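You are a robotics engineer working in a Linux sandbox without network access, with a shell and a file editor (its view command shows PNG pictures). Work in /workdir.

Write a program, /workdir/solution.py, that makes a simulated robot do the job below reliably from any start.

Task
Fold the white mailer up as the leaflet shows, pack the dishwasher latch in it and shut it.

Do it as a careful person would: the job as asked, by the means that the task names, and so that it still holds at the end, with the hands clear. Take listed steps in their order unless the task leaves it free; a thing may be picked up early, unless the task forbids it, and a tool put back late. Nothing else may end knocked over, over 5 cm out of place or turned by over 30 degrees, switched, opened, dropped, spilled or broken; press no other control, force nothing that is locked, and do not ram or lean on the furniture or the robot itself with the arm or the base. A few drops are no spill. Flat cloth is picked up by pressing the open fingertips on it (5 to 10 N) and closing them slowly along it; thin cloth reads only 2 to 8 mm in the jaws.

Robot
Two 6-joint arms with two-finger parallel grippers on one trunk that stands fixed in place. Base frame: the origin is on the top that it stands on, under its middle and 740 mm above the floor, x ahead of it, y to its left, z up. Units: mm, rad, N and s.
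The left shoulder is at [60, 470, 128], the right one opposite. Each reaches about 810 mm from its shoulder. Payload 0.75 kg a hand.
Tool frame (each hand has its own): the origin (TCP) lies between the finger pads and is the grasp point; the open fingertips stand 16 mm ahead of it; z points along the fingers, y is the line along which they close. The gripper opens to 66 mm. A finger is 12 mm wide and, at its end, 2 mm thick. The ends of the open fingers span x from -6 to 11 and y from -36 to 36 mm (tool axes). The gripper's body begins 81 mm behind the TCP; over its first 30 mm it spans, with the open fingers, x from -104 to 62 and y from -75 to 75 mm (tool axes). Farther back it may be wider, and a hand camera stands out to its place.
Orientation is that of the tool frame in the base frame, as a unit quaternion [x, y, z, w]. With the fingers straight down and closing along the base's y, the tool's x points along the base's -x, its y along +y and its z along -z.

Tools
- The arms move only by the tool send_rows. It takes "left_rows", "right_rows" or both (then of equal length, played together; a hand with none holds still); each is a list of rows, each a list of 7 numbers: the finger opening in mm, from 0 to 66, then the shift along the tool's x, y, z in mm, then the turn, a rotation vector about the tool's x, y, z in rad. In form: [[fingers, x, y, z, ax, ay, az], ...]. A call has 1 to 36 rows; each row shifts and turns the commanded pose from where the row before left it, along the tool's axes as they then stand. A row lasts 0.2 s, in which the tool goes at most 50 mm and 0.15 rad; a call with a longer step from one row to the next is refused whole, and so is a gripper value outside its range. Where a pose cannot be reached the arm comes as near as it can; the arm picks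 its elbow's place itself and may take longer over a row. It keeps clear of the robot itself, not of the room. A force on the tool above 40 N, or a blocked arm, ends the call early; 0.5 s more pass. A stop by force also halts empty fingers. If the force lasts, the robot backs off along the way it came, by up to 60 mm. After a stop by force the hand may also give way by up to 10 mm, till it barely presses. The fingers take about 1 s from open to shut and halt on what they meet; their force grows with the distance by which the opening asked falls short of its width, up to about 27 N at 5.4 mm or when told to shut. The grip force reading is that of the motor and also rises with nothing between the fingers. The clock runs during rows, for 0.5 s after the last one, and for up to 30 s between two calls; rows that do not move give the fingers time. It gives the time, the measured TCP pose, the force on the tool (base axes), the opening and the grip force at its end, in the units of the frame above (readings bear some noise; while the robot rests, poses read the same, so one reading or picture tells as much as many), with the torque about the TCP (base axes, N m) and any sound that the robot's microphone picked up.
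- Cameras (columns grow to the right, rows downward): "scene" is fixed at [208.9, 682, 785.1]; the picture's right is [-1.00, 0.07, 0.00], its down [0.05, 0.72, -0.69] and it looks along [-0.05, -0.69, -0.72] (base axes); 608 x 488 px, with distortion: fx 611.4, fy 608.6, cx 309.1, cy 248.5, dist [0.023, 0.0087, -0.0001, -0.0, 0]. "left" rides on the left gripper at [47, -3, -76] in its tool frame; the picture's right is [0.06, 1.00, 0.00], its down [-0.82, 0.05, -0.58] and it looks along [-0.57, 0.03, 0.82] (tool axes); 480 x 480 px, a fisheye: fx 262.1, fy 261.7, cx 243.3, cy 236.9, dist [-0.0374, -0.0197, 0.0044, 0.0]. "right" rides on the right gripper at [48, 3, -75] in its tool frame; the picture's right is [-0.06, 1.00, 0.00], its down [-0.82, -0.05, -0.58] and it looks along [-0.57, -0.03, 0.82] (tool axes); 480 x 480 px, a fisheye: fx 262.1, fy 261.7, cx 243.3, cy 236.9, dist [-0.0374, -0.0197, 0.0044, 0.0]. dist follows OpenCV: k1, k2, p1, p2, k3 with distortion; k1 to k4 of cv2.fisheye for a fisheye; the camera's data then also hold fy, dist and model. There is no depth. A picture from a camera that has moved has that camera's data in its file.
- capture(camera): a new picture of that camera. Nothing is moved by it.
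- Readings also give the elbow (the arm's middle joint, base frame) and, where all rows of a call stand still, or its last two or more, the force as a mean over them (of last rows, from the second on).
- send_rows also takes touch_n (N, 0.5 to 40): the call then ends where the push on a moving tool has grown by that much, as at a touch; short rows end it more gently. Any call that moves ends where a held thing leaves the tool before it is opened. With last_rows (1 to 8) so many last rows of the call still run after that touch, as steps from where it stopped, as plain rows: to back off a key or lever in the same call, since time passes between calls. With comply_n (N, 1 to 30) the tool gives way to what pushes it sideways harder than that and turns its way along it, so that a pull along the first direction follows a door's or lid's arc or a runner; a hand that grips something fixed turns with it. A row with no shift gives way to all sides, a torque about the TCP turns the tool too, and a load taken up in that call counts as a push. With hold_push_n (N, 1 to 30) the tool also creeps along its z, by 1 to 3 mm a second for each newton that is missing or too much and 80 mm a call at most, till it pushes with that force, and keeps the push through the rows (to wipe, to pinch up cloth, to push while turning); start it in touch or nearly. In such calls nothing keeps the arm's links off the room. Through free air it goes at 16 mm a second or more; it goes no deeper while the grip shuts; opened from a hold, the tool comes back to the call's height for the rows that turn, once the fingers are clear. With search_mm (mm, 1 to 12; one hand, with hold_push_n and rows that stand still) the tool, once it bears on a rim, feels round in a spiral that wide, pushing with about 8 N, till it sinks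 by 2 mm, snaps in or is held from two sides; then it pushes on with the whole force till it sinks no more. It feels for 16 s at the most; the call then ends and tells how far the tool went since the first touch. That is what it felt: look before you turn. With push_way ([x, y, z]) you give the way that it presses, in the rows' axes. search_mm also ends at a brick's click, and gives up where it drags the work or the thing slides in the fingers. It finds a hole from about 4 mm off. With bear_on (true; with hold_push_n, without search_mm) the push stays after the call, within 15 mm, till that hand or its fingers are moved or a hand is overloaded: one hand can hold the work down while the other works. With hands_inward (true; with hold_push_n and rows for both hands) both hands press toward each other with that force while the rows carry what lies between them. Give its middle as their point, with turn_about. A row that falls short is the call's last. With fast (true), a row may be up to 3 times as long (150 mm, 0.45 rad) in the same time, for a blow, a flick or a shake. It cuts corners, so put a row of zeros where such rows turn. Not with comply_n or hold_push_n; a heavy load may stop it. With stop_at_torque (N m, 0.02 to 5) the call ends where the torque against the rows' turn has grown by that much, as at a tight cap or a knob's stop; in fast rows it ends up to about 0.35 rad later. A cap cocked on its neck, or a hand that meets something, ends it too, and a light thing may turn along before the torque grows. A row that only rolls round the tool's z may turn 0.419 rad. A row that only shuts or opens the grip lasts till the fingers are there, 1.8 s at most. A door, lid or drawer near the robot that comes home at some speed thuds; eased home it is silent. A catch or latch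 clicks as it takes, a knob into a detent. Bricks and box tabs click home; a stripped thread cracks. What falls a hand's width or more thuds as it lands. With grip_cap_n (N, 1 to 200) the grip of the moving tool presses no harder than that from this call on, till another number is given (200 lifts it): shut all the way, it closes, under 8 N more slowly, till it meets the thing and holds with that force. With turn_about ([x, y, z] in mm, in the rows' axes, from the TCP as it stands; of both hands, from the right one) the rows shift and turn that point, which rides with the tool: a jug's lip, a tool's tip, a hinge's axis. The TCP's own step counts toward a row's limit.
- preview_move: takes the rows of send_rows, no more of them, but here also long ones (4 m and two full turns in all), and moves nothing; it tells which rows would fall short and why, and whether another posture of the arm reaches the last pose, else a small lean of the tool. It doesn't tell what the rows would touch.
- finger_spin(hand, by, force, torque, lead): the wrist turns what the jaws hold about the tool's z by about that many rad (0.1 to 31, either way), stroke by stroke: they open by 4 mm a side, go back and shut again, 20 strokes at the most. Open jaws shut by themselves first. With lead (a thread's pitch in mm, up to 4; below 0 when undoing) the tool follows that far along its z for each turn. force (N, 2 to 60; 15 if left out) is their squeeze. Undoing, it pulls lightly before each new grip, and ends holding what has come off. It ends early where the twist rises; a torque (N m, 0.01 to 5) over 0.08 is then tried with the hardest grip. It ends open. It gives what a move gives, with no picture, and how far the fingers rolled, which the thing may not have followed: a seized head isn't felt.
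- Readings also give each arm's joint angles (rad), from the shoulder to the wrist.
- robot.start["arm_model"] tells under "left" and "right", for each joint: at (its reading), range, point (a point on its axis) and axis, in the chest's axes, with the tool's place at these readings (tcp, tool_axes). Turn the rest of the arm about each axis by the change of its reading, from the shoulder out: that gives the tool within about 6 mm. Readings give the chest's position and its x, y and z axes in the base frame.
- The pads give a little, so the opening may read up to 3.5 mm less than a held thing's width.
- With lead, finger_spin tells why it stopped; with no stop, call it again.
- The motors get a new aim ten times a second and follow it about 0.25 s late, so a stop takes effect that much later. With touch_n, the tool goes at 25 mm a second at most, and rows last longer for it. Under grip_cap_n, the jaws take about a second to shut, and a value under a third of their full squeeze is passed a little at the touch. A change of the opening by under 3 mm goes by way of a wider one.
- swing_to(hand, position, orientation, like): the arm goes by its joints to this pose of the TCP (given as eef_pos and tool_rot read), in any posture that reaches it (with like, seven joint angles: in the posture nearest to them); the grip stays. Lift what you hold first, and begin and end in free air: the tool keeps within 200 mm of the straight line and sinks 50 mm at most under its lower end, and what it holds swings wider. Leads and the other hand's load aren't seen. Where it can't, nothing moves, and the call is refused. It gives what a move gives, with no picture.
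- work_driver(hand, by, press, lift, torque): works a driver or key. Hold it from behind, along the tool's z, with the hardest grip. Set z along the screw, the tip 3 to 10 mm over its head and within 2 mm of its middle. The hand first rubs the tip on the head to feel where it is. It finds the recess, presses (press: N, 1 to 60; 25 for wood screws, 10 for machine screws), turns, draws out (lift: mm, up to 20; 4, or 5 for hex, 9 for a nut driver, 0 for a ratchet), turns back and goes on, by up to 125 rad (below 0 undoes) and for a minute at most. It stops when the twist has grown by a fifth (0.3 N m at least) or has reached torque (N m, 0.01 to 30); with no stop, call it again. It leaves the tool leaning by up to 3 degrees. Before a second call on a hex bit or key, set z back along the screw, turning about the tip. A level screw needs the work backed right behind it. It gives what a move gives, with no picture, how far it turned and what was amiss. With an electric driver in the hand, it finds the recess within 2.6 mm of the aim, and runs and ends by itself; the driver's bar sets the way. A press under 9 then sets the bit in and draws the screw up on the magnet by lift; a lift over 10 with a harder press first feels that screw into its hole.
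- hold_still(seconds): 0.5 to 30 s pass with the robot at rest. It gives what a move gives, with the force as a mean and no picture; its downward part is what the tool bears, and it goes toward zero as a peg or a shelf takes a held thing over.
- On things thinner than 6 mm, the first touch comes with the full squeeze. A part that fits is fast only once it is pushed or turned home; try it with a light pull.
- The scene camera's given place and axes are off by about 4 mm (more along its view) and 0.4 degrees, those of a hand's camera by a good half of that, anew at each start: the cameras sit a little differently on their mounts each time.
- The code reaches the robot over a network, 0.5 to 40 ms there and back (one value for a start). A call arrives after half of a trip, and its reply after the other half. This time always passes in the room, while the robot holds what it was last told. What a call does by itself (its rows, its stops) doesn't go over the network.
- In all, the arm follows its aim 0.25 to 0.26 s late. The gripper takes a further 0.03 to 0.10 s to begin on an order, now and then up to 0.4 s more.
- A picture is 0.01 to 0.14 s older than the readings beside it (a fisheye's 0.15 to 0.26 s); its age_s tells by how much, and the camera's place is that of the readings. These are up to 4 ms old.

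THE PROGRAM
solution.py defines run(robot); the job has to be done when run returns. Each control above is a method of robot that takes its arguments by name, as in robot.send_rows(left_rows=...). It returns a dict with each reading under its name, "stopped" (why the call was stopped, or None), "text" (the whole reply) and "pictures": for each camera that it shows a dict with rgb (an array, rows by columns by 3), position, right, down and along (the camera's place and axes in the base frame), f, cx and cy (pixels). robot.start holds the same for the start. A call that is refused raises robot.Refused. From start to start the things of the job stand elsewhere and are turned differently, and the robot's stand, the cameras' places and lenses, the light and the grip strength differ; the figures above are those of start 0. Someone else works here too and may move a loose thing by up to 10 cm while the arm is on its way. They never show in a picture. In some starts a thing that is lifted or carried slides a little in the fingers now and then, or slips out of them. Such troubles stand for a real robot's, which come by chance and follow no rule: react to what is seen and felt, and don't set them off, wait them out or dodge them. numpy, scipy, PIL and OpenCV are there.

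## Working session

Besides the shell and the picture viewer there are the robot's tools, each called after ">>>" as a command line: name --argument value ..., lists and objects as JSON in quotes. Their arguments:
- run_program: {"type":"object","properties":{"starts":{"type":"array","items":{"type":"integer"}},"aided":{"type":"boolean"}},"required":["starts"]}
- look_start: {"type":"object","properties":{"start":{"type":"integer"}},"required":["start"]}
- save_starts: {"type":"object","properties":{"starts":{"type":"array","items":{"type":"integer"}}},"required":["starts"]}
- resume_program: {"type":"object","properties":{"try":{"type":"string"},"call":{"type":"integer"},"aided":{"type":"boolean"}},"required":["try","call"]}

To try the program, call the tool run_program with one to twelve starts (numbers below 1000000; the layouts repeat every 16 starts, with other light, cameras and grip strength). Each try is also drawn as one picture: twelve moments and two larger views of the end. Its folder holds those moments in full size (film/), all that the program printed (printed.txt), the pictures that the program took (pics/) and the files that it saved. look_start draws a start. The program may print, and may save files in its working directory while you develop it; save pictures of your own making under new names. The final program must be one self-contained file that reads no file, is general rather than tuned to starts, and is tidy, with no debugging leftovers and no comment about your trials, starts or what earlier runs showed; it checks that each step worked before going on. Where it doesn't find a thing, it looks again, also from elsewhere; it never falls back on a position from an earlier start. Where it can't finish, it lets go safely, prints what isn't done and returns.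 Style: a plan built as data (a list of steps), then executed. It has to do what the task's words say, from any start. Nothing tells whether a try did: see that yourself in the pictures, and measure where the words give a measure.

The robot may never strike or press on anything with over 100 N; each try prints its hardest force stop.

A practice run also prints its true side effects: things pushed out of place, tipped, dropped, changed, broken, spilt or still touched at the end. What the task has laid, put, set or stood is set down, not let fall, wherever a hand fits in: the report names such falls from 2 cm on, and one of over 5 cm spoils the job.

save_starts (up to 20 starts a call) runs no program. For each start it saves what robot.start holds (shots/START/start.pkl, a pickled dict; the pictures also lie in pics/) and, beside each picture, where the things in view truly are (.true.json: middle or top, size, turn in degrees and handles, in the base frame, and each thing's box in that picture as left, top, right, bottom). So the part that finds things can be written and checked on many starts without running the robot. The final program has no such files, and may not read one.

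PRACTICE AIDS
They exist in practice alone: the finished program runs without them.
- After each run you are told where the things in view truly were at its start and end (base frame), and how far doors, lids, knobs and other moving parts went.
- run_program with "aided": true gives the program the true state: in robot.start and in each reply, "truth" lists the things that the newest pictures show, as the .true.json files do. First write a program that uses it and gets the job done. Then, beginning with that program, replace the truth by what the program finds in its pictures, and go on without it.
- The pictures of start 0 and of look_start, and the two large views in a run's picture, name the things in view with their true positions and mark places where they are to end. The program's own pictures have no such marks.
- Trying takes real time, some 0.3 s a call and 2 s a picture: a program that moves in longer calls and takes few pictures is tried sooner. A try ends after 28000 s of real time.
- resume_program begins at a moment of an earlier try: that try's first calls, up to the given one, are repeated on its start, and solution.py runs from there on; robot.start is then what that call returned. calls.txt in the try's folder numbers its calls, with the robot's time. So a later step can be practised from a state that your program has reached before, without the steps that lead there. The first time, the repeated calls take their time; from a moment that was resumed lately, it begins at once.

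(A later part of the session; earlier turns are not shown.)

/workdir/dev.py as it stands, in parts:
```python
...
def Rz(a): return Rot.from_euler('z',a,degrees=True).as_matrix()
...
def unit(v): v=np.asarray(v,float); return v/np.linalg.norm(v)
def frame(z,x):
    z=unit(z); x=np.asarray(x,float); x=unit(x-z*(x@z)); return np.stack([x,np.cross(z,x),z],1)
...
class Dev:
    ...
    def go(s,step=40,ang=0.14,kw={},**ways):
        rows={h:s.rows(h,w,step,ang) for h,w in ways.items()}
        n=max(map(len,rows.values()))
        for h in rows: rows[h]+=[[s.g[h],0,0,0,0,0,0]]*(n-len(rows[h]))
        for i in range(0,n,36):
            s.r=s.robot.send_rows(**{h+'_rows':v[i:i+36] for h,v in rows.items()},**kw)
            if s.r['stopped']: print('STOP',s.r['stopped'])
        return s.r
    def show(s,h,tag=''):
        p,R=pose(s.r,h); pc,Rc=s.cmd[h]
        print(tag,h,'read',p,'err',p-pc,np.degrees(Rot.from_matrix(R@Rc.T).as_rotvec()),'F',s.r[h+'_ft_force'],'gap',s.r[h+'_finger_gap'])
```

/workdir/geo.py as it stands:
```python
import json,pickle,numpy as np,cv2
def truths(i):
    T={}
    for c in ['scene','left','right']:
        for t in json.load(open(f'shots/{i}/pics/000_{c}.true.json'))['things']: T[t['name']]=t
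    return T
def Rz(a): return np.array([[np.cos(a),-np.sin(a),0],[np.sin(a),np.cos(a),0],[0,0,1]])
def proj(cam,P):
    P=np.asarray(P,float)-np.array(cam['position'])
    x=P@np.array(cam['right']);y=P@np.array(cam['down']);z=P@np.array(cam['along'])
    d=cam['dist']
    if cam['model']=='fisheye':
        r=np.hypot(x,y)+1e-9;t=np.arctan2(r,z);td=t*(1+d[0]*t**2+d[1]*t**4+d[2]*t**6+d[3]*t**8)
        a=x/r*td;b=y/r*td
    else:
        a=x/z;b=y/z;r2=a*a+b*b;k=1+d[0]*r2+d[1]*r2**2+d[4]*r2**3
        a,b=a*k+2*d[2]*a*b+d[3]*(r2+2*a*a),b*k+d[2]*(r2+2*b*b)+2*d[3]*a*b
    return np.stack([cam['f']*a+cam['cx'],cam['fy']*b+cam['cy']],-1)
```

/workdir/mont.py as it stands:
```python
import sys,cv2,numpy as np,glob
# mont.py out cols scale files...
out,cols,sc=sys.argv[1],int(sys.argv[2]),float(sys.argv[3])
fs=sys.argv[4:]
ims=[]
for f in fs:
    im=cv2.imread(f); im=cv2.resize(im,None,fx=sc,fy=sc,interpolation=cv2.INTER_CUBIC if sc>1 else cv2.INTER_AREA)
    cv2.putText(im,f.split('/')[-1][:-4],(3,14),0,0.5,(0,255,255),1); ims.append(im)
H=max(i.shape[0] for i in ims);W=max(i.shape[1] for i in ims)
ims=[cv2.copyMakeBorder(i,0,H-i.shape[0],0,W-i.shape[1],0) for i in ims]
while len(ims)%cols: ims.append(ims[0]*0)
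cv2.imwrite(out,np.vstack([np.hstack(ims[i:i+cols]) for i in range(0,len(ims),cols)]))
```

View /workdir/tmp/a.png

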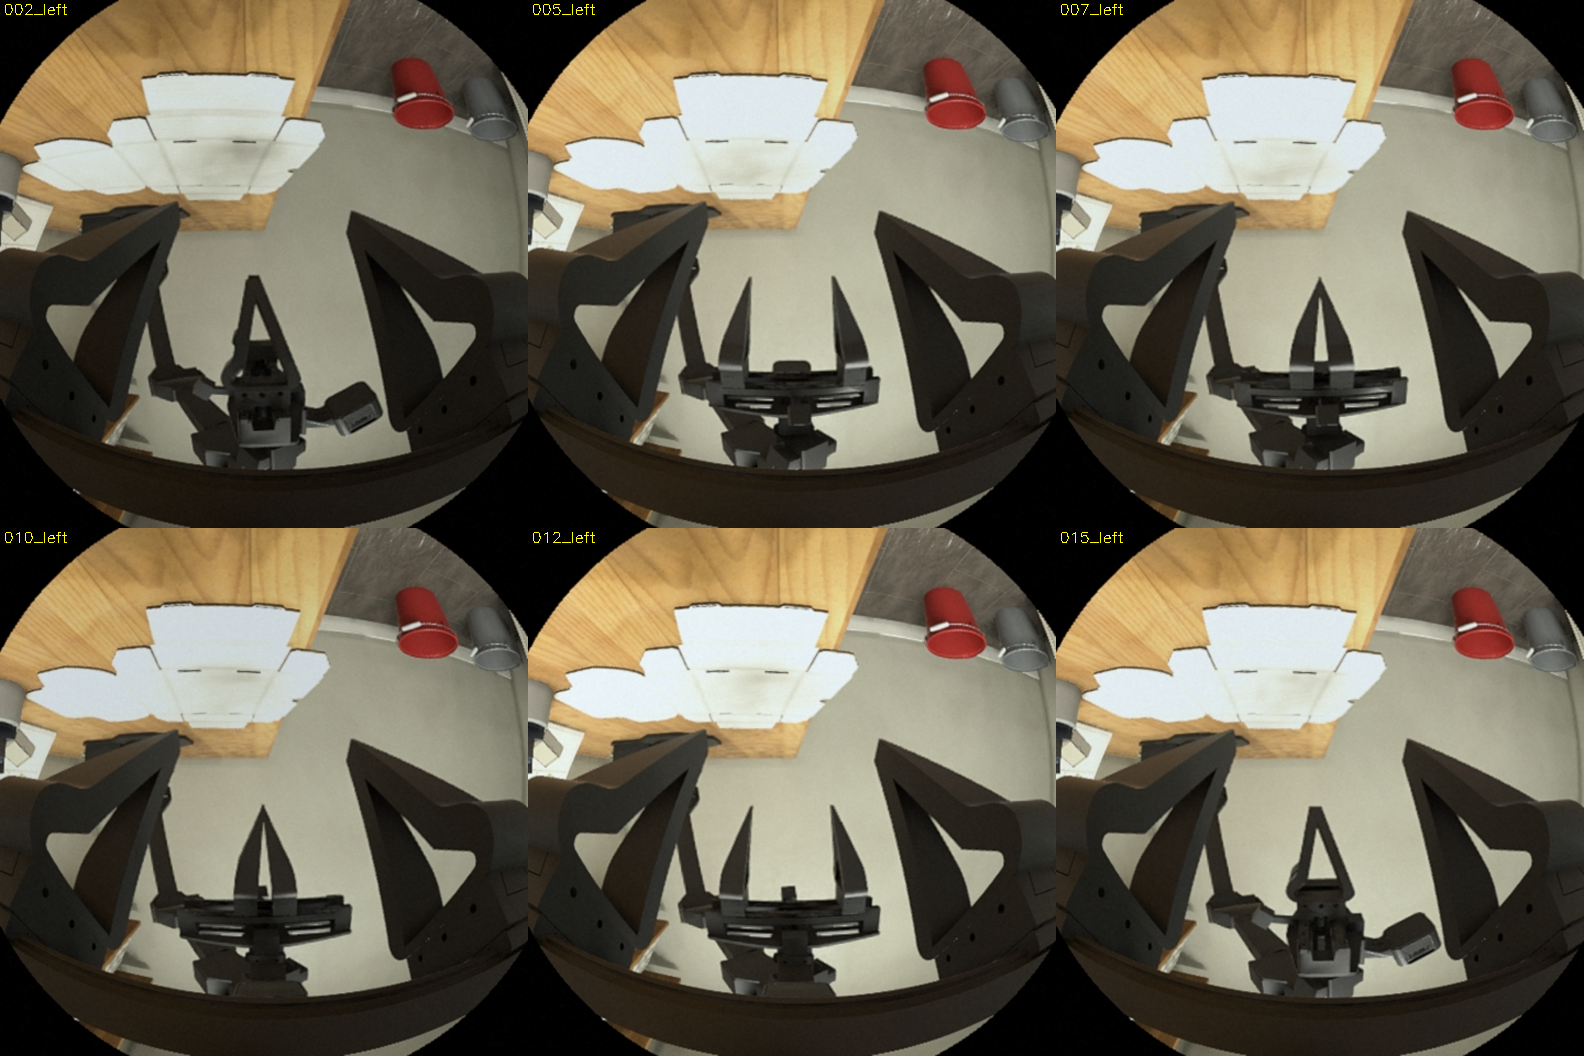

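```bash
cd /workdir; python3 - <<'E'
from geo import *
ims=[]
for f,y in [('015',-30),('007',-30),('005',-30)]:
    cam=json.load(open(f'runs/003_start14/pics/{f}_left.json')); im=cv2.imread(f'runs/003_start14/pics/{f}_left.png')
    s=2.5
    Z,X=np.meshgrid(np.arange(230,-30,-1/s),np.arange(-120,120,1/s),indexing='ij')
    P=np.stack([X+331,0*X+y,Z+149],-1)
    uv=proj(cam,P).astype(np.float32)
    o=cv2.remap(im,uv[...,0],uv[...,1],cv2.INTER_CUBIC)
    o=(255*(o/255.)**0.6).astype(np.uint8)
    for k in range(-120,120,20): cv2.line(o,(int((k+120)*s),0),(int((k+120)*s),o.shape[0]),(0,0,255) if k==0 else (200,100,0),1)
    for k in range(-20,230,20): cv2.line(o,(0,int((230-k)*s)),(o.shape[1],int((230-k)*s)),(0,0,255) if k==0 else (200,100,0),1); cv2.putText(o,str(k),(0,int((230-k)*s)),0,.4,(0,255,255))
    ims.append(o)
cv2.imwrite('tmp/a.png',np.hstack(ims))
E
```

```text
(no output)
```

View /workdir/tmp/a.png

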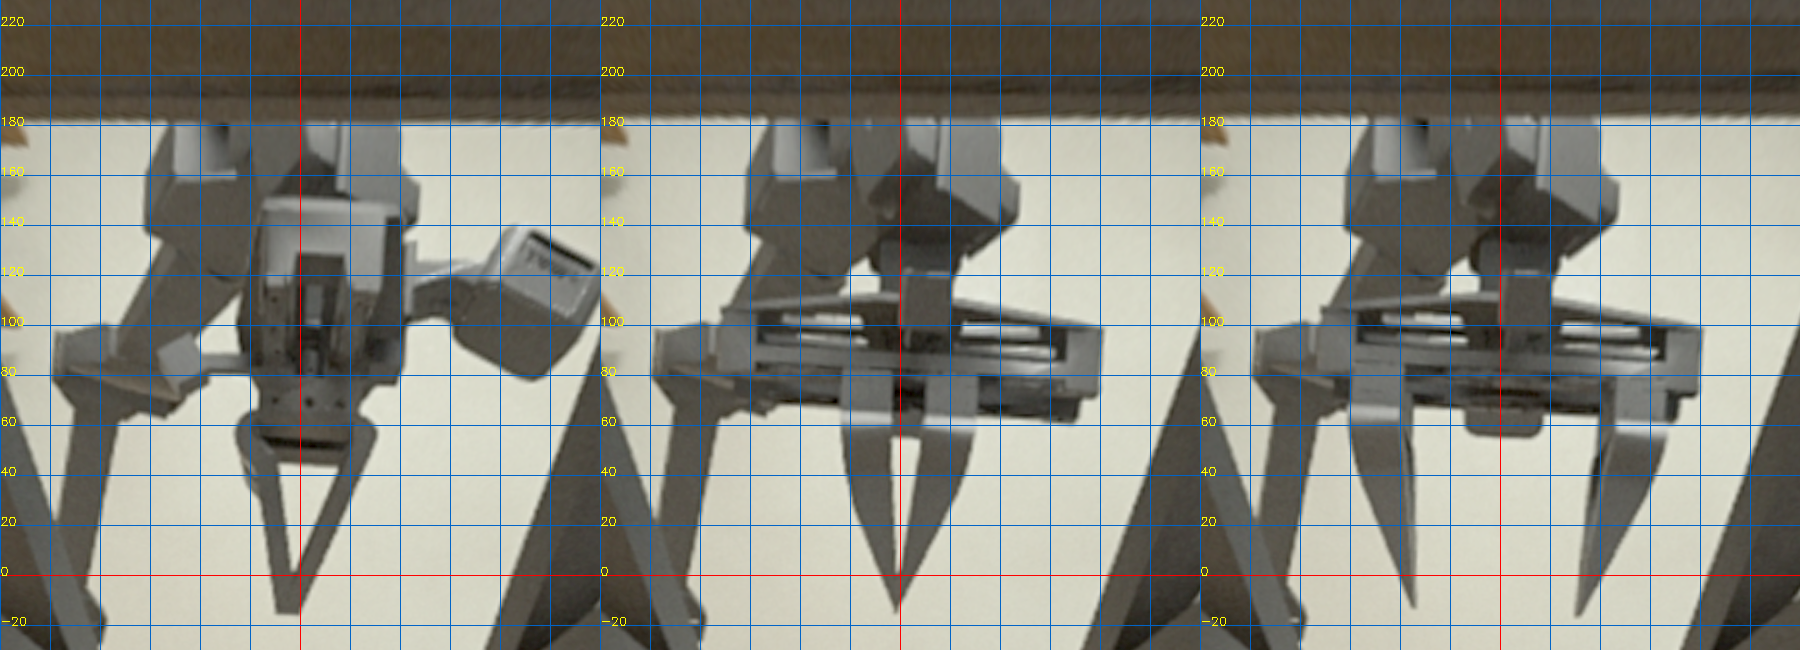

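```bash
cd /workdir
cat >> dev.py <<'E'
def T(r): return {t['name'].replace('white mailer ',''):t for t in r['truth']}
def mframe(r):
    m=T(r)['white mailer']; return np.array([*m['centre'][:2],0.]),Rz(m['yaw']-90)
def angs(r):
    t=T(r); m=t.get('white mailer',{})
    return f"{m.get('centre')} yaw {m.get('yaw')} tilt {m.get('tilt')} "+' '.join(f"{''.join(w[0] for w in k.split()).upper()}={v['now']:.0f}" for k,v in sorted(t.items()) if 'now' in v and abs(v['now'])>=1)
E
cat > solution.py <<'E'
import os,sys
sys.path.insert(0,'/workdir')
from dev import *
def run(robot):
    d=Dev(robot)
    c,M=mframe(robot.start)
    def W(p,R,g=0): 
        R=M@R; return (c+M@np.array(p,float)-R@np.array([2.5,0,16]),R,g)
    s=np.sin(np.radians(45))
    Rh=frame([0.0,-1,-1],[-1,0,0])
    Rf=frame([-1,0,-1],[0,1,0])
    Rf=frame([-1,0,-1],[0,-1,0])
    d.go(left=[W([-40,70,60],Rh)],right=[W([140,-40,100],Rf)])
    d.show('left');d.show('right')
    for z in (15,10,5,0,-5,-10):
        d.go(left=[W([-40,70,z],Rh)],step=10); d.show('left',z)
    d.go(right=[W([125,-40,-15],Rf),W([98,-40,-15],Rf)],step=15); d.show('right')
    robot.capture(camera='scene');print(angs(d.r))
    def arc(a,r=38): a=np.radians(a); return [56.5+r*np.cos(a),-40,2+r*np.sin(a)]
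    for top in (30,60,90,120,150):
        d.go(right=[W(arc(a),Rf) for a in range(10,top+1,10)],step=8); d.show('right',top);print(angs(d.r))
        if top in(90,150): robot.capture(camera='scene')
        back=[W(arc(a),Rf) for a in range(top,9,-10)]
        d.go(right=back+[W([98,-40,-8],Rf)],step=8); print(' released',angs(d.r))
    for i in range(3):
        d.r=robot.hold_still(seconds=5); print(angs(d.r))
E
```

```text
(no output)
```

>>> run_program --starts '[14]' --aided true

```text
start 14: the program ran to its end; ended at 56 s after 24 calls; force stops 0; side effects: mailer is still touched; picture: runs/004_start14/film.png
truly, at the start (base frame, mm): white mailer middle [275.0, -146.0, 2.0], turned 82.0 degrees; dishwasher latch middle [162.0, 182.0, 12.0], turned -111.0 degrees; white mailer inside top [271.0, -145.0, 3.0], turned 82.0 degrees; white mailer right inner wall middle [299.0, 29.0, 2.0], turned to 0.0 degrees (shut 90.0, open 0.0); white mailer right wall top middle [295.0, 1.0, 2.0], turned to 0.0 degrees (shut 90.0, open 0.0); white mailer right outer wall middle [291.0, -28.0, 2.0], turned to -0.0 degrees (shut 90.0, open 0.0); white mailer right front ear middle [370.0, -43.0, 2.0], turned to -0.0 degrees (shut 90.0, open 0.0); white mailer right back ear middle [210.0, -21.0, 2.0], turned to 0.0 degrees (shut 90.0, open 0.0); white mailer front wall middle [356.0, -157.0, 2.0], turned to -0.0 degrees (shut 90.0, open 0.0); white mailer left outer wall middle [259.0, -264.0, 2.0], turned to -0.0 degrees (shut 90.0, open 0.0); white mailer right lid wing middle [126.0, -24.0, 2.0], turned to 0.0 degrees (shut 90.0, open 0.0); white mailer left front ear middle [339.0, -270.0, 2.0], turned to -0.0 degrees (shut 90.0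, open 0.0); white mailer back wall middle [193.0, -135.0, 2.0], turned to -0.0 degrees (shut 90.0, open 0.0); white mailer left wall top middle [255.0, -292.0, 2.0], turned to 0.0 degrees (shut 90.0, open 0.0); white mailer left back ear middle [179.0, -248.0, 2.0], turned to 0.0 degrees (shut 90.0, open 0.0); white mailer left inner wall middle [251.0, -320.0, 2.0], turned to 0.0 degrees (shut 90.0, open 0.0)
truly, at the end (base frame, mm): white mailer middle [261.0, -142.0, 2.0], turned 77.0 degrees; dishwasher latch middle [162.0, 182.0, 12.0], turned -111.0 degrees; white mailer inside top [257.0, -141.0, 3.0], turned 77.0 degrees; white mailer front wall middle [341.0, -159.0, 2.0], turned to 0.0 degrees (shut 90.0, open 0.0); white mailer right outer wall middle [286.0, -25.0, 2.0], turned to 0.5 degrees (shut 90.0, open 0.0); white mailer right back ear middle [207.0, -12.0, 2.0], turned to 0.4 degrees (shut 90.0, open 0.0); white mailer right wall top middle [293.0, 3.0, 2.0], turned to -0.0 degrees (shut 90.0, open 0.0); white mailer back wall middle [180.0, -124.0, 2.0], turned to 0.1 degrees (shut 90.0, open 0.0); white mailer left front ear middle [315.0, -271.0, 2.0], turned to 0.0 degrees (shut 90.0, open 0.0); white mailer right inner wall middle [299.0, 30.0, 2.0], turned to -0.0 degrees (shut 90.0, open 0.0); white mailer right front ear middle [364.0, -47.0, 2.0], turned to 0.0 degrees (shut 90.0, open 0.0); white mailer right lid wing middle [122.0, -8.0, 2.0], turned to 0.3 degrees (shut 90.0, open 0.0); white mailer lid middle [102.0, -106.0, 2.0], turned to 0.0 degrees (shut 90.0, open 0.0); white mailer left outer wall middle [235.0, -258.0, 2.0], turned to 0.2 degrees (shut 90.0, open 0.0); white mailer left wall top middle [229.0, -286.0, 2.0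], turned to 0.0 degrees (shut 90.0, open 0.0); white mailer left back ear middle [157.0, -236.0, 2.0], turned to 0.0 degrees (shut 90.0, open 0.0)
truly, parts that move: white mailer right inner wall turns from 90 (shut) to 0 (open) degrees: 0 at the start, 0 to 0 on the way, -0 at the end; white mailer right wall top turns from 90 (shut) to 0 (open) degrees: 0 at the start, 0 to 0 on the way, -0 at the end; white mailer right outer wall turns from 90 (shut) to 0 (open) degrees: -0 at the start, -0 to 1.2 on the way, 0.5 at the end; white mailer right front ear turns from 90 (shut) to 0 (open) degrees: -0 at the start, -0 to -0 on the way, 0 at the end; white mailer right back ear turns from 90 (shut) to 0 (open) degrees: 0 at the start, 0 to 0.4 on the way, 0.4 at the end; white mailer front wall turns from 90 (shut) to 0 (open) degrees: -0 at the start, -0 to 12.2 on the way, 0 at the end; white mailer left outer wall turns from 90 (shut) to 0 (open) degrees: -0 at the start, -0 to 0.2 on the way, 0.2 at the end; white mailer right lid wing turns from 90 (shut) to 0 (open) degrees: 0 at the start, 0 to 0.4 on the way, 0.3 at the end
 left read [250.9 -61.7  78.2] err [ 1.7 -1.4  6.9] [-0.7 -0.5  0. ] F [0.9, -1.3, 2.0] gap 0.0
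 right read [ 418.3 -201.7  110.3] err [-1.3  2.5 -1. ] [-0.4 -0.1 -0.1] F [-10.6, -4.6, -0.8] gap 0.0
15 left read [251.3 -62.2  33.7] err [ 2.1 -1.9  7.4] [-0.7 -0.5  0. ] F [1.3, -1.4, 3.3] gap 0.0
10 left read [251.2 -62.5  29.1] err [ 2.  -2.2  7.8] [-0.8 -0.5  0. ] F [0.9, -1.7, 3.2] gap 0.0
5 left read [251.2 -62.3  24. ] err [ 2.  -2.   7.7] [-0.7 -0.4  0.1] F [0.7, 0.5, 3.1] gap 0.0
0 left read [251.1 -62.5  20.1] err [ 1.9 -2.2  8.8] [-0.8 -0.5  0. ] F [0.4, -1.7, 3.4] gap 0.0
-5 left read [251.  -62.5  13.3] err [ 1.8 -2.2  7. ] [-0.5 -0.3 -0. ] F [-0.5, 1.1, 3.2] gap 0.0
-10 left read [251.9 -64.   13.2] err [ 2.7 -3.7 11.9] [-1.2 -0.5  0.2] F [0.3, -0.4, 5.6] gap 0.0
 right read [ 383.1 -201.3  -11.4] err [ 5.1 -3.  -7.7] [-0.5 -0.1 -0.5] F [12.8, 5.4, -5.1] gap 0.0
[275.0, -146.0, 2.0] yaw 82.0 tilt 0 
30 right read [ 378.9 -206.3   21. ] err [  9.4  -9.1 -11.3] [-0.8 -0.2 -1. ] F [12.6, -0.6, -5.1] gap 0.0
[271.0, -147.0, 5.0] yaw 80.0 tilt 4 BW=4 FW=6
 released [270.0, -144.0, 3.0] yaw 81.0 tilt 1 BW=1 FW=3
60 right read [ 367.4 -208.4   36.5] err [ 11.7 -13.2  -9.7] [-1.1  0.1 -1.2] F [14.7, -1.0, -4.8] gap 0.0
[264.0, -146.0, 9.0] yaw 78.0 tilt 8 BW=8 FW=10 ROW=1
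 released [268.0, -143.0, 2.0] yaw 80.0 tilt 1 FW=3 ROW=1
90 right read [ 354.6 -212.7   41.6] err [ 17.7 -20.1  -9.7] [-1.5 -0.2 -2. ] F [13.9, -2.9, -5.1] gap 0.0
[255.0, -145.0, 10.0] yaw 75.0 tilt 8 BW=8 FW=12 ROW=1
 released [261.0, -142.0, 2.0] yaw 78.0 tilt 0 
120 right read [ 320.5 -190.7   41.2] err [ 2.4 -0.8 -5. ] [-0.4  0.6  0. ] F [7.5, 4.8, -1.9] gap 0.0
[261.0, -142.0, 2.0] yaw 78.0 tilt 0 
 released [261.0, -142.0, 2.0] yaw 78.0 tilt 0 
150 right read [ 307.  -188.8   27.6] err [ 2.7 -0.8 -4.7] [-0.6  0.2 -0.2] F [7.0, 3.8, -3.0] gap 0.0
[261.0, -142.0, 2.0] yaw 78.0 tilt 0 
 released [261.0, -142.0, 2.0] yaw 78.0 tilt 0 
[261.0, -142.0, 2.0] yaw 78.0 tilt 0 
[261.0, -142.0, 2.0] yaw 77.0 tilt 0 
[261.0, -142.0, 2.0] yaw 77.0 tilt 0
```

```bash
cd /workdir; cat > solution.py <<'E'
import os,sys
sys.path.insert(0,'/workdir')
from dev import *
def run(robot):
    d=Dev(robot)
    c,M=mframe(robot.start)
    def W(p,R,g=0): 
        R=M@R; return (c+M@np.array(p,float)-R@np.array([2.5,0,16]),R,g)
    Rh=frame([0.2,-1,-1],[-1,0,0])
    Rf=frame([-1,0.3,-1],[0,-1,0])
    d.go(left=[W([25,50,60],Rh)],right=[W([140,-20,100],Rf)])
    d.go(left=[W([25,50,-25],Rh)],step=10); d.show('left')
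    d.go(right=[W([125,-20,-8],Rf),W([104,-20,-8],Rf)],step=15); d.show('right')
    robot.capture(camera='scene');print(angs(d.r))
    def arc(a,r=38): a=np.radians(a); return [56.5+r*np.cos(a),-20,2+r*np.sin(a)]
    for top in (30,60,80,100,120):
        for a in range(10,top+1,10):
            d.go(right=[W(arc(a),Rf)],step=8)
            if a>top-30: d.show('right',a);print('    ',angs(d.r))
        if top in(100,120): robot.capture(camera='scene')
        back=[W(arc(a),Rf) for a in range(top,9,-10)]
        d.go(right=back+[W([98,-20,6],Rf)],step=8); print(' released',angs(d.r))
    for i in range(3):
        d.r=robot.hold_still(seconds=5); print(angs(d.r))
E
```

```text
(no output)
```

>>> run_program --starts '[14]' --aided true

```text
start 14: the program ran to its end; ended at 66 s after 53 calls; force stops 0; side effects: mailer is still touched; picture: runs/005_start14/film.png
truly, at the start (base frame, mm): white mailer middle [275.0, -146.0, 2.0], turned 82.0 degrees; dishwasher latch middle [162.0, 182.0, 12.0], turned -111.0 degrees; white mailer inside top [271.0, -145.0, 3.0], turned 82.0 degrees; white mailer right inner wall middle [299.0, 29.0, 2.0], turned to 0.0 degrees (shut 90.0, open 0.0); white mailer right wall top middle [295.0, 1.0, 2.0], turned to 0.0 degrees (shut 90.0, open 0.0); white mailer right outer wall middle [291.0, -28.0, 2.0], turned to -0.0 degrees (shut 90.0, open 0.0); white mailer right front ear middle [370.0, -43.0, 2.0], turned to -0.0 degrees (shut 90.0, open 0.0); white mailer right back ear middle [210.0, -21.0, 2.0], turned to 0.0 degrees (shut 90.0, open 0.0); white mailer front wall middle [356.0, -157.0, 2.0], turned to -0.0 degrees (shut 90.0, open 0.0); white mailer left outer wall middle [259.0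, -264.0, 2.0], turned to -0.0 degrees (shut 90.0, open 0.0); white mailer right lid wing middle [126.0, -24.0, 2.0], turned to 0.0 degrees (shut 90.0, open 0.0); white mailer left front ear middle [339.0, -270.0, 2.0], turned to -0.0 degrees (shut 90.0, open 0.0); white mailer back wall middle [193.0, -135.0, 2.0], turned to -0.0 degrees (shut 90.0, open 0.0); white mailer left wall top middle [255.0, -292.0, 2.0], turned to 0.0 degrees (shut 90.0, open 0.0); white mailer left back ear middle [179.0, -248.0, 2.0], turned to 0.0 degrees (shut 90.0, open 0.0); white mailer left inner wall middle [251.0, -320.0, 2.0], turned to 0.0 degrees (shut 90.0, open 0.0)
truly, at the end (base frame, mm): white mailer middle [257.0, -146.0, 2.0], turned 71.0 degrees; dishwasher latch middle [162.0, 182.0, 12.0], turned -111.0 degrees; white mailer inside top [253.0, -145.0, 3.0], turned 71.0 degrees; white mailer front wall middle [332.0, -171.0, 12.0], turned to 24.2 degrees (shut 90.0, open 0.0); white mailer right outer wall middle [295.0, -33.0, 2.0], turned to 0.0 degrees (shut 90.0, open 0.0); white mailer right front ear middle [368.0, -62.0, 11.0], turned to 0.0 degrees (shut 90.0, open 0.0); white mailer right wall top middle [304.0, -6.0, 2.0], turned to -0.0 degrees (shut 90.0, open 0.0); white mailer back wall middle [179.0, -120.0, 2.0], turned to 0.0 degrees (shut 90.0, open 0.0); white mailer right back ear middle [217.0, -12.0, 2.0], turned to 0.0 degrees (shut 90.0, open 0.0); white mailer right inner wall middle [313.0, 21.0, 2.0], turned to -0.0 degrees (shut 90.0, open 0.0); white mailer left front ear middle [295.0, -279.0, 11.0], turned to -0.0 degrees (shut 90.0, open 0.0); white mailer left outer wall middle [219.0, -259.0, 2.0], turned to 0.0 degrees (shut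 90.0, open 0.0); white mailer right lid wing middle [133.0, 2.0, 2.0], turned to 0.0 degrees (shut 90.0, open 0.0); white mailer lid middle [103.0, -94.0, 2.0], turned to -0.0 degrees (shut 90.0, open 0.0); white mailer left wall top middle [210.0, -286.0, 2.0], turned to -0.0 degrees (shut 90.0, open 0.0); white mailer left back ear middle [144.0, -229.0, 2.0], turned to 0.0 degrees (shut 90.0, open 0.0)
truly, parts that move: white mailer right inner wall turns from 90 (shut) to 0 (open) degrees: 0 at the start, 0 to 0 on the way, -0 at the end; white mailer right wall top turns from 90 (shut) to 0 (open) degrees: 0 at the start, 0 to 0 on the way, -0 at the end; white mailer right outer wall turns from 90 (shut) to 0 (open) degrees: -0 at the start, -0 to -0 on the way, 0 at the end; white mailer right front ear turns from 90 (shut) to 0 (open) degrees: -0 at the start, -0 to -0 on the way, 0 at the end; white mailer right back ear turns from 90 (shut) to 0 (open) degrees: 0 at the start, 0 to 0 on the way, 0 at the end; white mailer front wall turns from 90 (shut) to 0 (open) degrees: -0 at the start, -0 to 51.6 on the way, 24.2 at the end; white mailer left outer wall turns from 90 (shut) to 0 (open) degrees: -0 at the start, -0 to -0 on the way, 0 at the end; white mailer right lid wing turns from 90 (shut) to 0 (open) degrees: 0 at the start, 0 to 0 on the way, 0 at the end
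186.1   10.4] err [  8.2  -5.  -16. ] [-0.7 -0.1 -0.9] F [10.7, 4.5, -9.1] gap 0.0
     [273.0, -146.0, 2.0] yaw 81.0 tilt 0 FW=12
30 right read [ 379.  -187.    19.2] err [  7.   -6.3 -13.2] [-0.9  0.4 -0.6] F [11.5, 2.8, -8.3] gap 0.0
     [272.0, -146.0, 2.0] yaw 80.0 tilt 0 FW=22
 released [272.0, -146.0, 2.0] yaw 80.0 tilt 0 FW=15
40 right read [ 376.3 -188.    25.8] err [  8.1  -7.8 -12.1] [-0.8  0.2 -1. ] F [12.5, 2.2, -8.1] gap 0.0
     [269.0, -147.0, 2.0] yaw 79.0 tilt 0 FW=25
50 right read [ 372.7 -188.2   31. ] err [  9.1  -8.7 -11.5] [-0.9  0.2 -0.9] F [11.6, 1.9, -7.8] gap 0.0
     [268.0, -147.0, 2.0] yaw 79.0 tilt 0 FW=31
60 right read [ 368.3 -188.3   36.2] err [ 10.1  -9.5 -10.1] [-1.   0.2 -1. ] F [12.9, 1.3, -6.1] gap 0.0
     [268.0, -147.0, 2.0] yaw 78.0 tilt 0 FW=38
 released [268.0, -147.0, 2.0] yaw 78.0 tilt 0 FW=16
60 right read [ 363.6 -183.7   36.4] err [ 5.4 -4.9 -9.9] [-0.6  0.5 -0.5] F [11.1, 3.5, -6.4] gap 0.0
     [264.0, -147.0, 2.0] yaw 76.0 tilt 0 FW=40
70 right read [ 359.7 -184.    39.6] err [ 7.5 -6.1 -9.5] [-0.5  0.2 -0.6] F [11.5, 3.6, -5.6] gap 0.0
     [263.0, -147.0, 2.0] yaw 75.0 tilt 0 FW=44
80 right read [ 354.9 -184.4   42.5] err [ 9.  -7.4 -8.4] [-0.6  0.1 -1.1] F [12.5, 2.8, -3.6] gap 0.0
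     [262.0, -146.0, 2.0] yaw 75.0 tilt 0 FW=49
 released [262.0, -146.0, 2.0] yaw 75.0 tilt 0 FW=22
80 right read [ 356.2 -183.2   44.8] err [10.3 -6.2 -6.1] [-0.2 -0.2 -1.1] F [12.6, 2.6, -1.2] gap 0.0
     [259.0, -146.0, 2.0] yaw 73.0 tilt 0 FW=46
90 right read [ 351.4 -184.1   46.8] err [12.  -8.  -4.6] [-0.3 -0.4 -1.5] F [11.7, 3.0, -3.2] gap 0.0
     [258.0, -146.0, 2.0] yaw 72.0 tilt 0 FW=50
100 right read [ 348.2 -184.7   47.5] err [15.4 -9.5 -3.4] [-0.2 -0.5 -1.9] F [14.8, 1.3, 0.2] gap 0.0
     [257.0, -146.0, 2.0] yaw 71.0 tilt 0 FW=52
 released [257.0, -146.0, 2.0] yaw 71.0 tilt 0 FW=24
100 right read [ 334.9 -176.1   45.9] err [ 2.1 -0.9 -5. ] [-0.4  0.6  0.1] F [7.5, 3.7, -2.3] gap 0.0
     [257.0, -146.0, 2.0] yaw 71.0 tilt 0 FW=24
110 right read [ 328.5 -174.7   43.4] err [ 2.  -0.4 -5.7] [-0.5  0.7 -0.2] F [7.9, 4.7, -2.6] gap 0.0
     [257.0, -146.0, 2.0] yaw 71.0 tilt 0 FW=24
120 right read [ 321.9 -173.5   41.1] err [ 1.3 -0.  -5.2] [-0.7  0.7 -0.2] F [6.2, 3.4, -2.2] gap 0.0
     [257.0, -146.0, 2.0] yaw 71.0 tilt 0 FW=24
 released [257.0, -146.0, 2.0] yaw 71.0 tilt 0 FW=24
[257.0, -146.0, 2.0] yaw 71.0 tilt 0 FW=24
[257.0, -146.0, 2.0] yaw 71.0 tilt 0 FW=24
[257.0, -146.0, 2.0] yaw 71.0 tilt 0 FW=24
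```

```bash
cd /workdir
cat > kin.py <<'E'
import numpy as np
from scipy.spatial.transform import Rotation as Rot
L1,L2,L3,BEND=305.9,300.0,200.0,0.1961
SIDE={'left':-1,'right':1}
LIM=np.array([[-3.05,3.05],[-1.81,1.22],[0.04,3.10],[-3.05,3.05],[-1.83,2.19],[-3.05,3.05]])
def rz(a): c,s=np.cos(a),np.sin(a); return np.array([[c,-s,0],[s,c,0],[0,0,1.]])
def ry(a): c,s=np.cos(a),np.sin(a); return np.array([[c,0,s],[0,1,0],[-s,0,c]])
def shoulder(h): return np.array([60.,-470*SIDE[h],128])
def chain(h,q):
    s=SIDE[h]; p0=shoulder(h); R0=rz(s*q[0]); R1=R0@ry(q[1])
    pe=p0+R1@ry(BEND)@[0,0,L1]; R2=R1@ry(q[2]); pw=pe+R2[:,2]*L2
    R3=R2@rz(s*q[3]); R4=R3@ry(q[4]); R5=R4@rz(s*q[5])
    pts=np.array([p0,p0,pe,pw,pw,pw]); ax=np.array([[0,0,s],R0[:,1],R0[:,1],s*R2[:,2],R3[:,1],s*R4[:,2]])
    return pw+R5[:,2]*L3,R5,pts,ax
def fk(h,q): return chain(h,q)[:2]
def jac(h,q):
    p,R,pts,ax=chain(h,q); return np.vstack([np.cross(ax,p-pts).T,ax.T])
def ik(h,p,R):
    """all solutions (elbow up), within limits"""
    s=SIDE[h]; w=p-R[:,2]*L3-shoulder(h); d=np.linalg.norm(w)
    c=(d*d-L1*L1-L2*L2)/(2*L1*L2)
    if abs(c)>1: return []
    e=np.arccos(c); az=np.arctan2(w[1],w[0]); t=np.arctan2(np.hypot(w[0],w[1]),w[2])
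    q1=t-np.arctan2(L2*np.sin(e),L1+L2*np.cos(e))-BEND; q2=e+BEND
    W=(rz(az)@ry(q1+q2)).T@R; out=[]
    b=np.arccos(np.clip(W[2,2],-1,1))
    for sg in (1,-1):
        q=np.array([s*az,q1,q2,s*np.arctan2(sg*W[1,2],sg*W[0,2]),sg*b,s*np.arctan2(sg*W[2,1],-sg*W[2,0])])
        if np.all(q>=LIM[:,0]) and np.all(q<=LIM[:,1]): out.append(q)
    return out
def joints(r,h): q=r[h+'_joint angles']; return np.array([q[0],q[1],q[3],q[4],q[5],q[6]])
E
python3 - <<'E'
from kin import *
import pickle
np.set_printoptions(precision=3,suppress=True)
for i in (0,4,7):
    d=pickle.load(open(f'shots/{i}/start.pkl','rb'))
    for h in SIDE:
        q=joints(d,h);p,R=fk(h,q);R0=Rot.from_quat(d[h+'_tool_rot']).as_matrix()
        print(p-d[h+'_eef_pos'],np.degrees(Rot.from_matrix(R@R0.T).as_rotvec()),ik(h,p,R)[0]-q, d[h+'_eef_pos'])
        c=d['pictures'][h]; print('    cam',R0.T@(c['position']-d[h+'_eef_pos']),R0.T@c['right'],R0.T@c['along'],c['f'],c['cx'],c['cy'])
E
cat > solution.py <<'E'
import os,sys
sys.path.insert(0,'/workdir')
from dev import *
import kin
def run(robot):
    d=Dev(robot)
    c,M=mframe(robot.start)
    rng=np.random.default_rng(1); log=[]
    park={h:([260,-380*kin.SIDE[h],260],frame([0,0,-1],[-1,0,0]),66) for h in kin.SIDE}
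    d.go(left=[park['left']],right=[park['right']])
    r=robot.capture(camera='scene'); log.append(('scene',d.r,r['pictures']['scene']))
    for h in ('left','right'):
        n=0
        while n<16:
            tip=c+M@[rng.uniform(-40,90),rng.uniform(-120,120),rng.uniform(60,170)]
            t=np.radians(rng.uniform(0,55)); az=np.radians(90*kin.SIDE[h]+rng.uniform(-90,90)); 
            z=[np.sin(t)*np.cos(az),np.sin(t)*np.sin(az),-np.cos(t)]
            a=rng.uniform(0,6.28); R=frame(z,[np.cos(a),np.sin(a),0])
            s=[q for q in kin.ik(h,tip,R) if q[4]>0.3 and abs(q[3])<1.5 and abs(q[5])<2.7 and q[2]>0.5]
            look=R@[-0.57,0,0.82]; cam=tip+R@[47,0,-76]
            if not s or (unit(c-cam)@look)<0.8 or (tip-R[:,2]*110)[0]<170: continue
            try: d.r=robot.swing_to(hand=h,position=tip.tolist(),orientation=Rot.from_matrix(R).as_quat().tolist(),like=np.insert(s[0],2,0).tolist())
            except robot.Refused as e: print(e); continue
            d.cmd[h]=(tip,R); d.r=robot.hold_still(seconds=0.5); d.show(h,n)
            r=robot.capture(camera=h); log.append((h,d.r,r['pictures'][h])); n+=1
        robot.swing_to(hand=h,position=park[h][0],orientation=Rot.from_matrix(park[h][1]).as_quat().tolist())
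    pickle.dump(log,open('log.pkl','wb'))
E
```

```text
[-0.136 -0.142 -0.689] [ 0.005  0.023 -0.007] [ 0.  0. -0. -0.  0.  0.] [373.5, 399.0, 248.5]
    cam [ 46.548  -2.741 -74.78 ] [ 0.059  0.998 -0.   ] [-0.575  0.034  0.817] 262.1 243.3 236.9
[-0.169  0.348 -0.173] [-0.016 -0.062  0.115] [ 0. -0.  0. -0. -0.  0.] [287.6, 13.0, 206.1]
    cam [ 47.52    3.431 -74.652] [-0.059  0.998  0.001] [-0.575 -0.035  0.818] 262.1 243.3 236.9
[ 0.051 -0.111  0.047] [-0.069 -0.072 -0.057] [-0. -0.  0.  0.  0. -0.] [356.9, 384.4, 257.2]
    cam [ 46.449  -3.14  -74.896] [ 0.059  0.998 -0.   ] [-0.574  0.034  0.818] 262.1 243.3 236.9
[ 0.447 -0.122  0.284] [-0.002 -0.092  0.125] [ 0.  0. -0.  0.  0.  0.] [394.9, -468.6, 202.5]
    cam [ 46.559   2.349 -75.079] [-0.061  0.998 -0.001] [-0.574 -0.034  0.818] 262.1 243.3 236.9
[-0.083 -0.097 -0.243] [-0.068 -0.003 -0.057] [ 0.  0. -0.  0.  0.  0.] [342.3, 86.1, 239.2]
    cam [ 47.028  -3.377 -74.829] [0.059 0.998 0.001] [-0.574  0.033  0.818] 262.1 243.3 236.9
[ 0.106  0.436 -0.364] [0.028 0.073 0.114] [-0.  0. -0.  0.  0.  0.] [297.9, -190.6, 291.9]
    cam [ 46.895   2.392 -74.79 ] [-0.059  0.998 -0.001] [-0.573 -0.033  0.819] 262.1 243.3 236.9
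```

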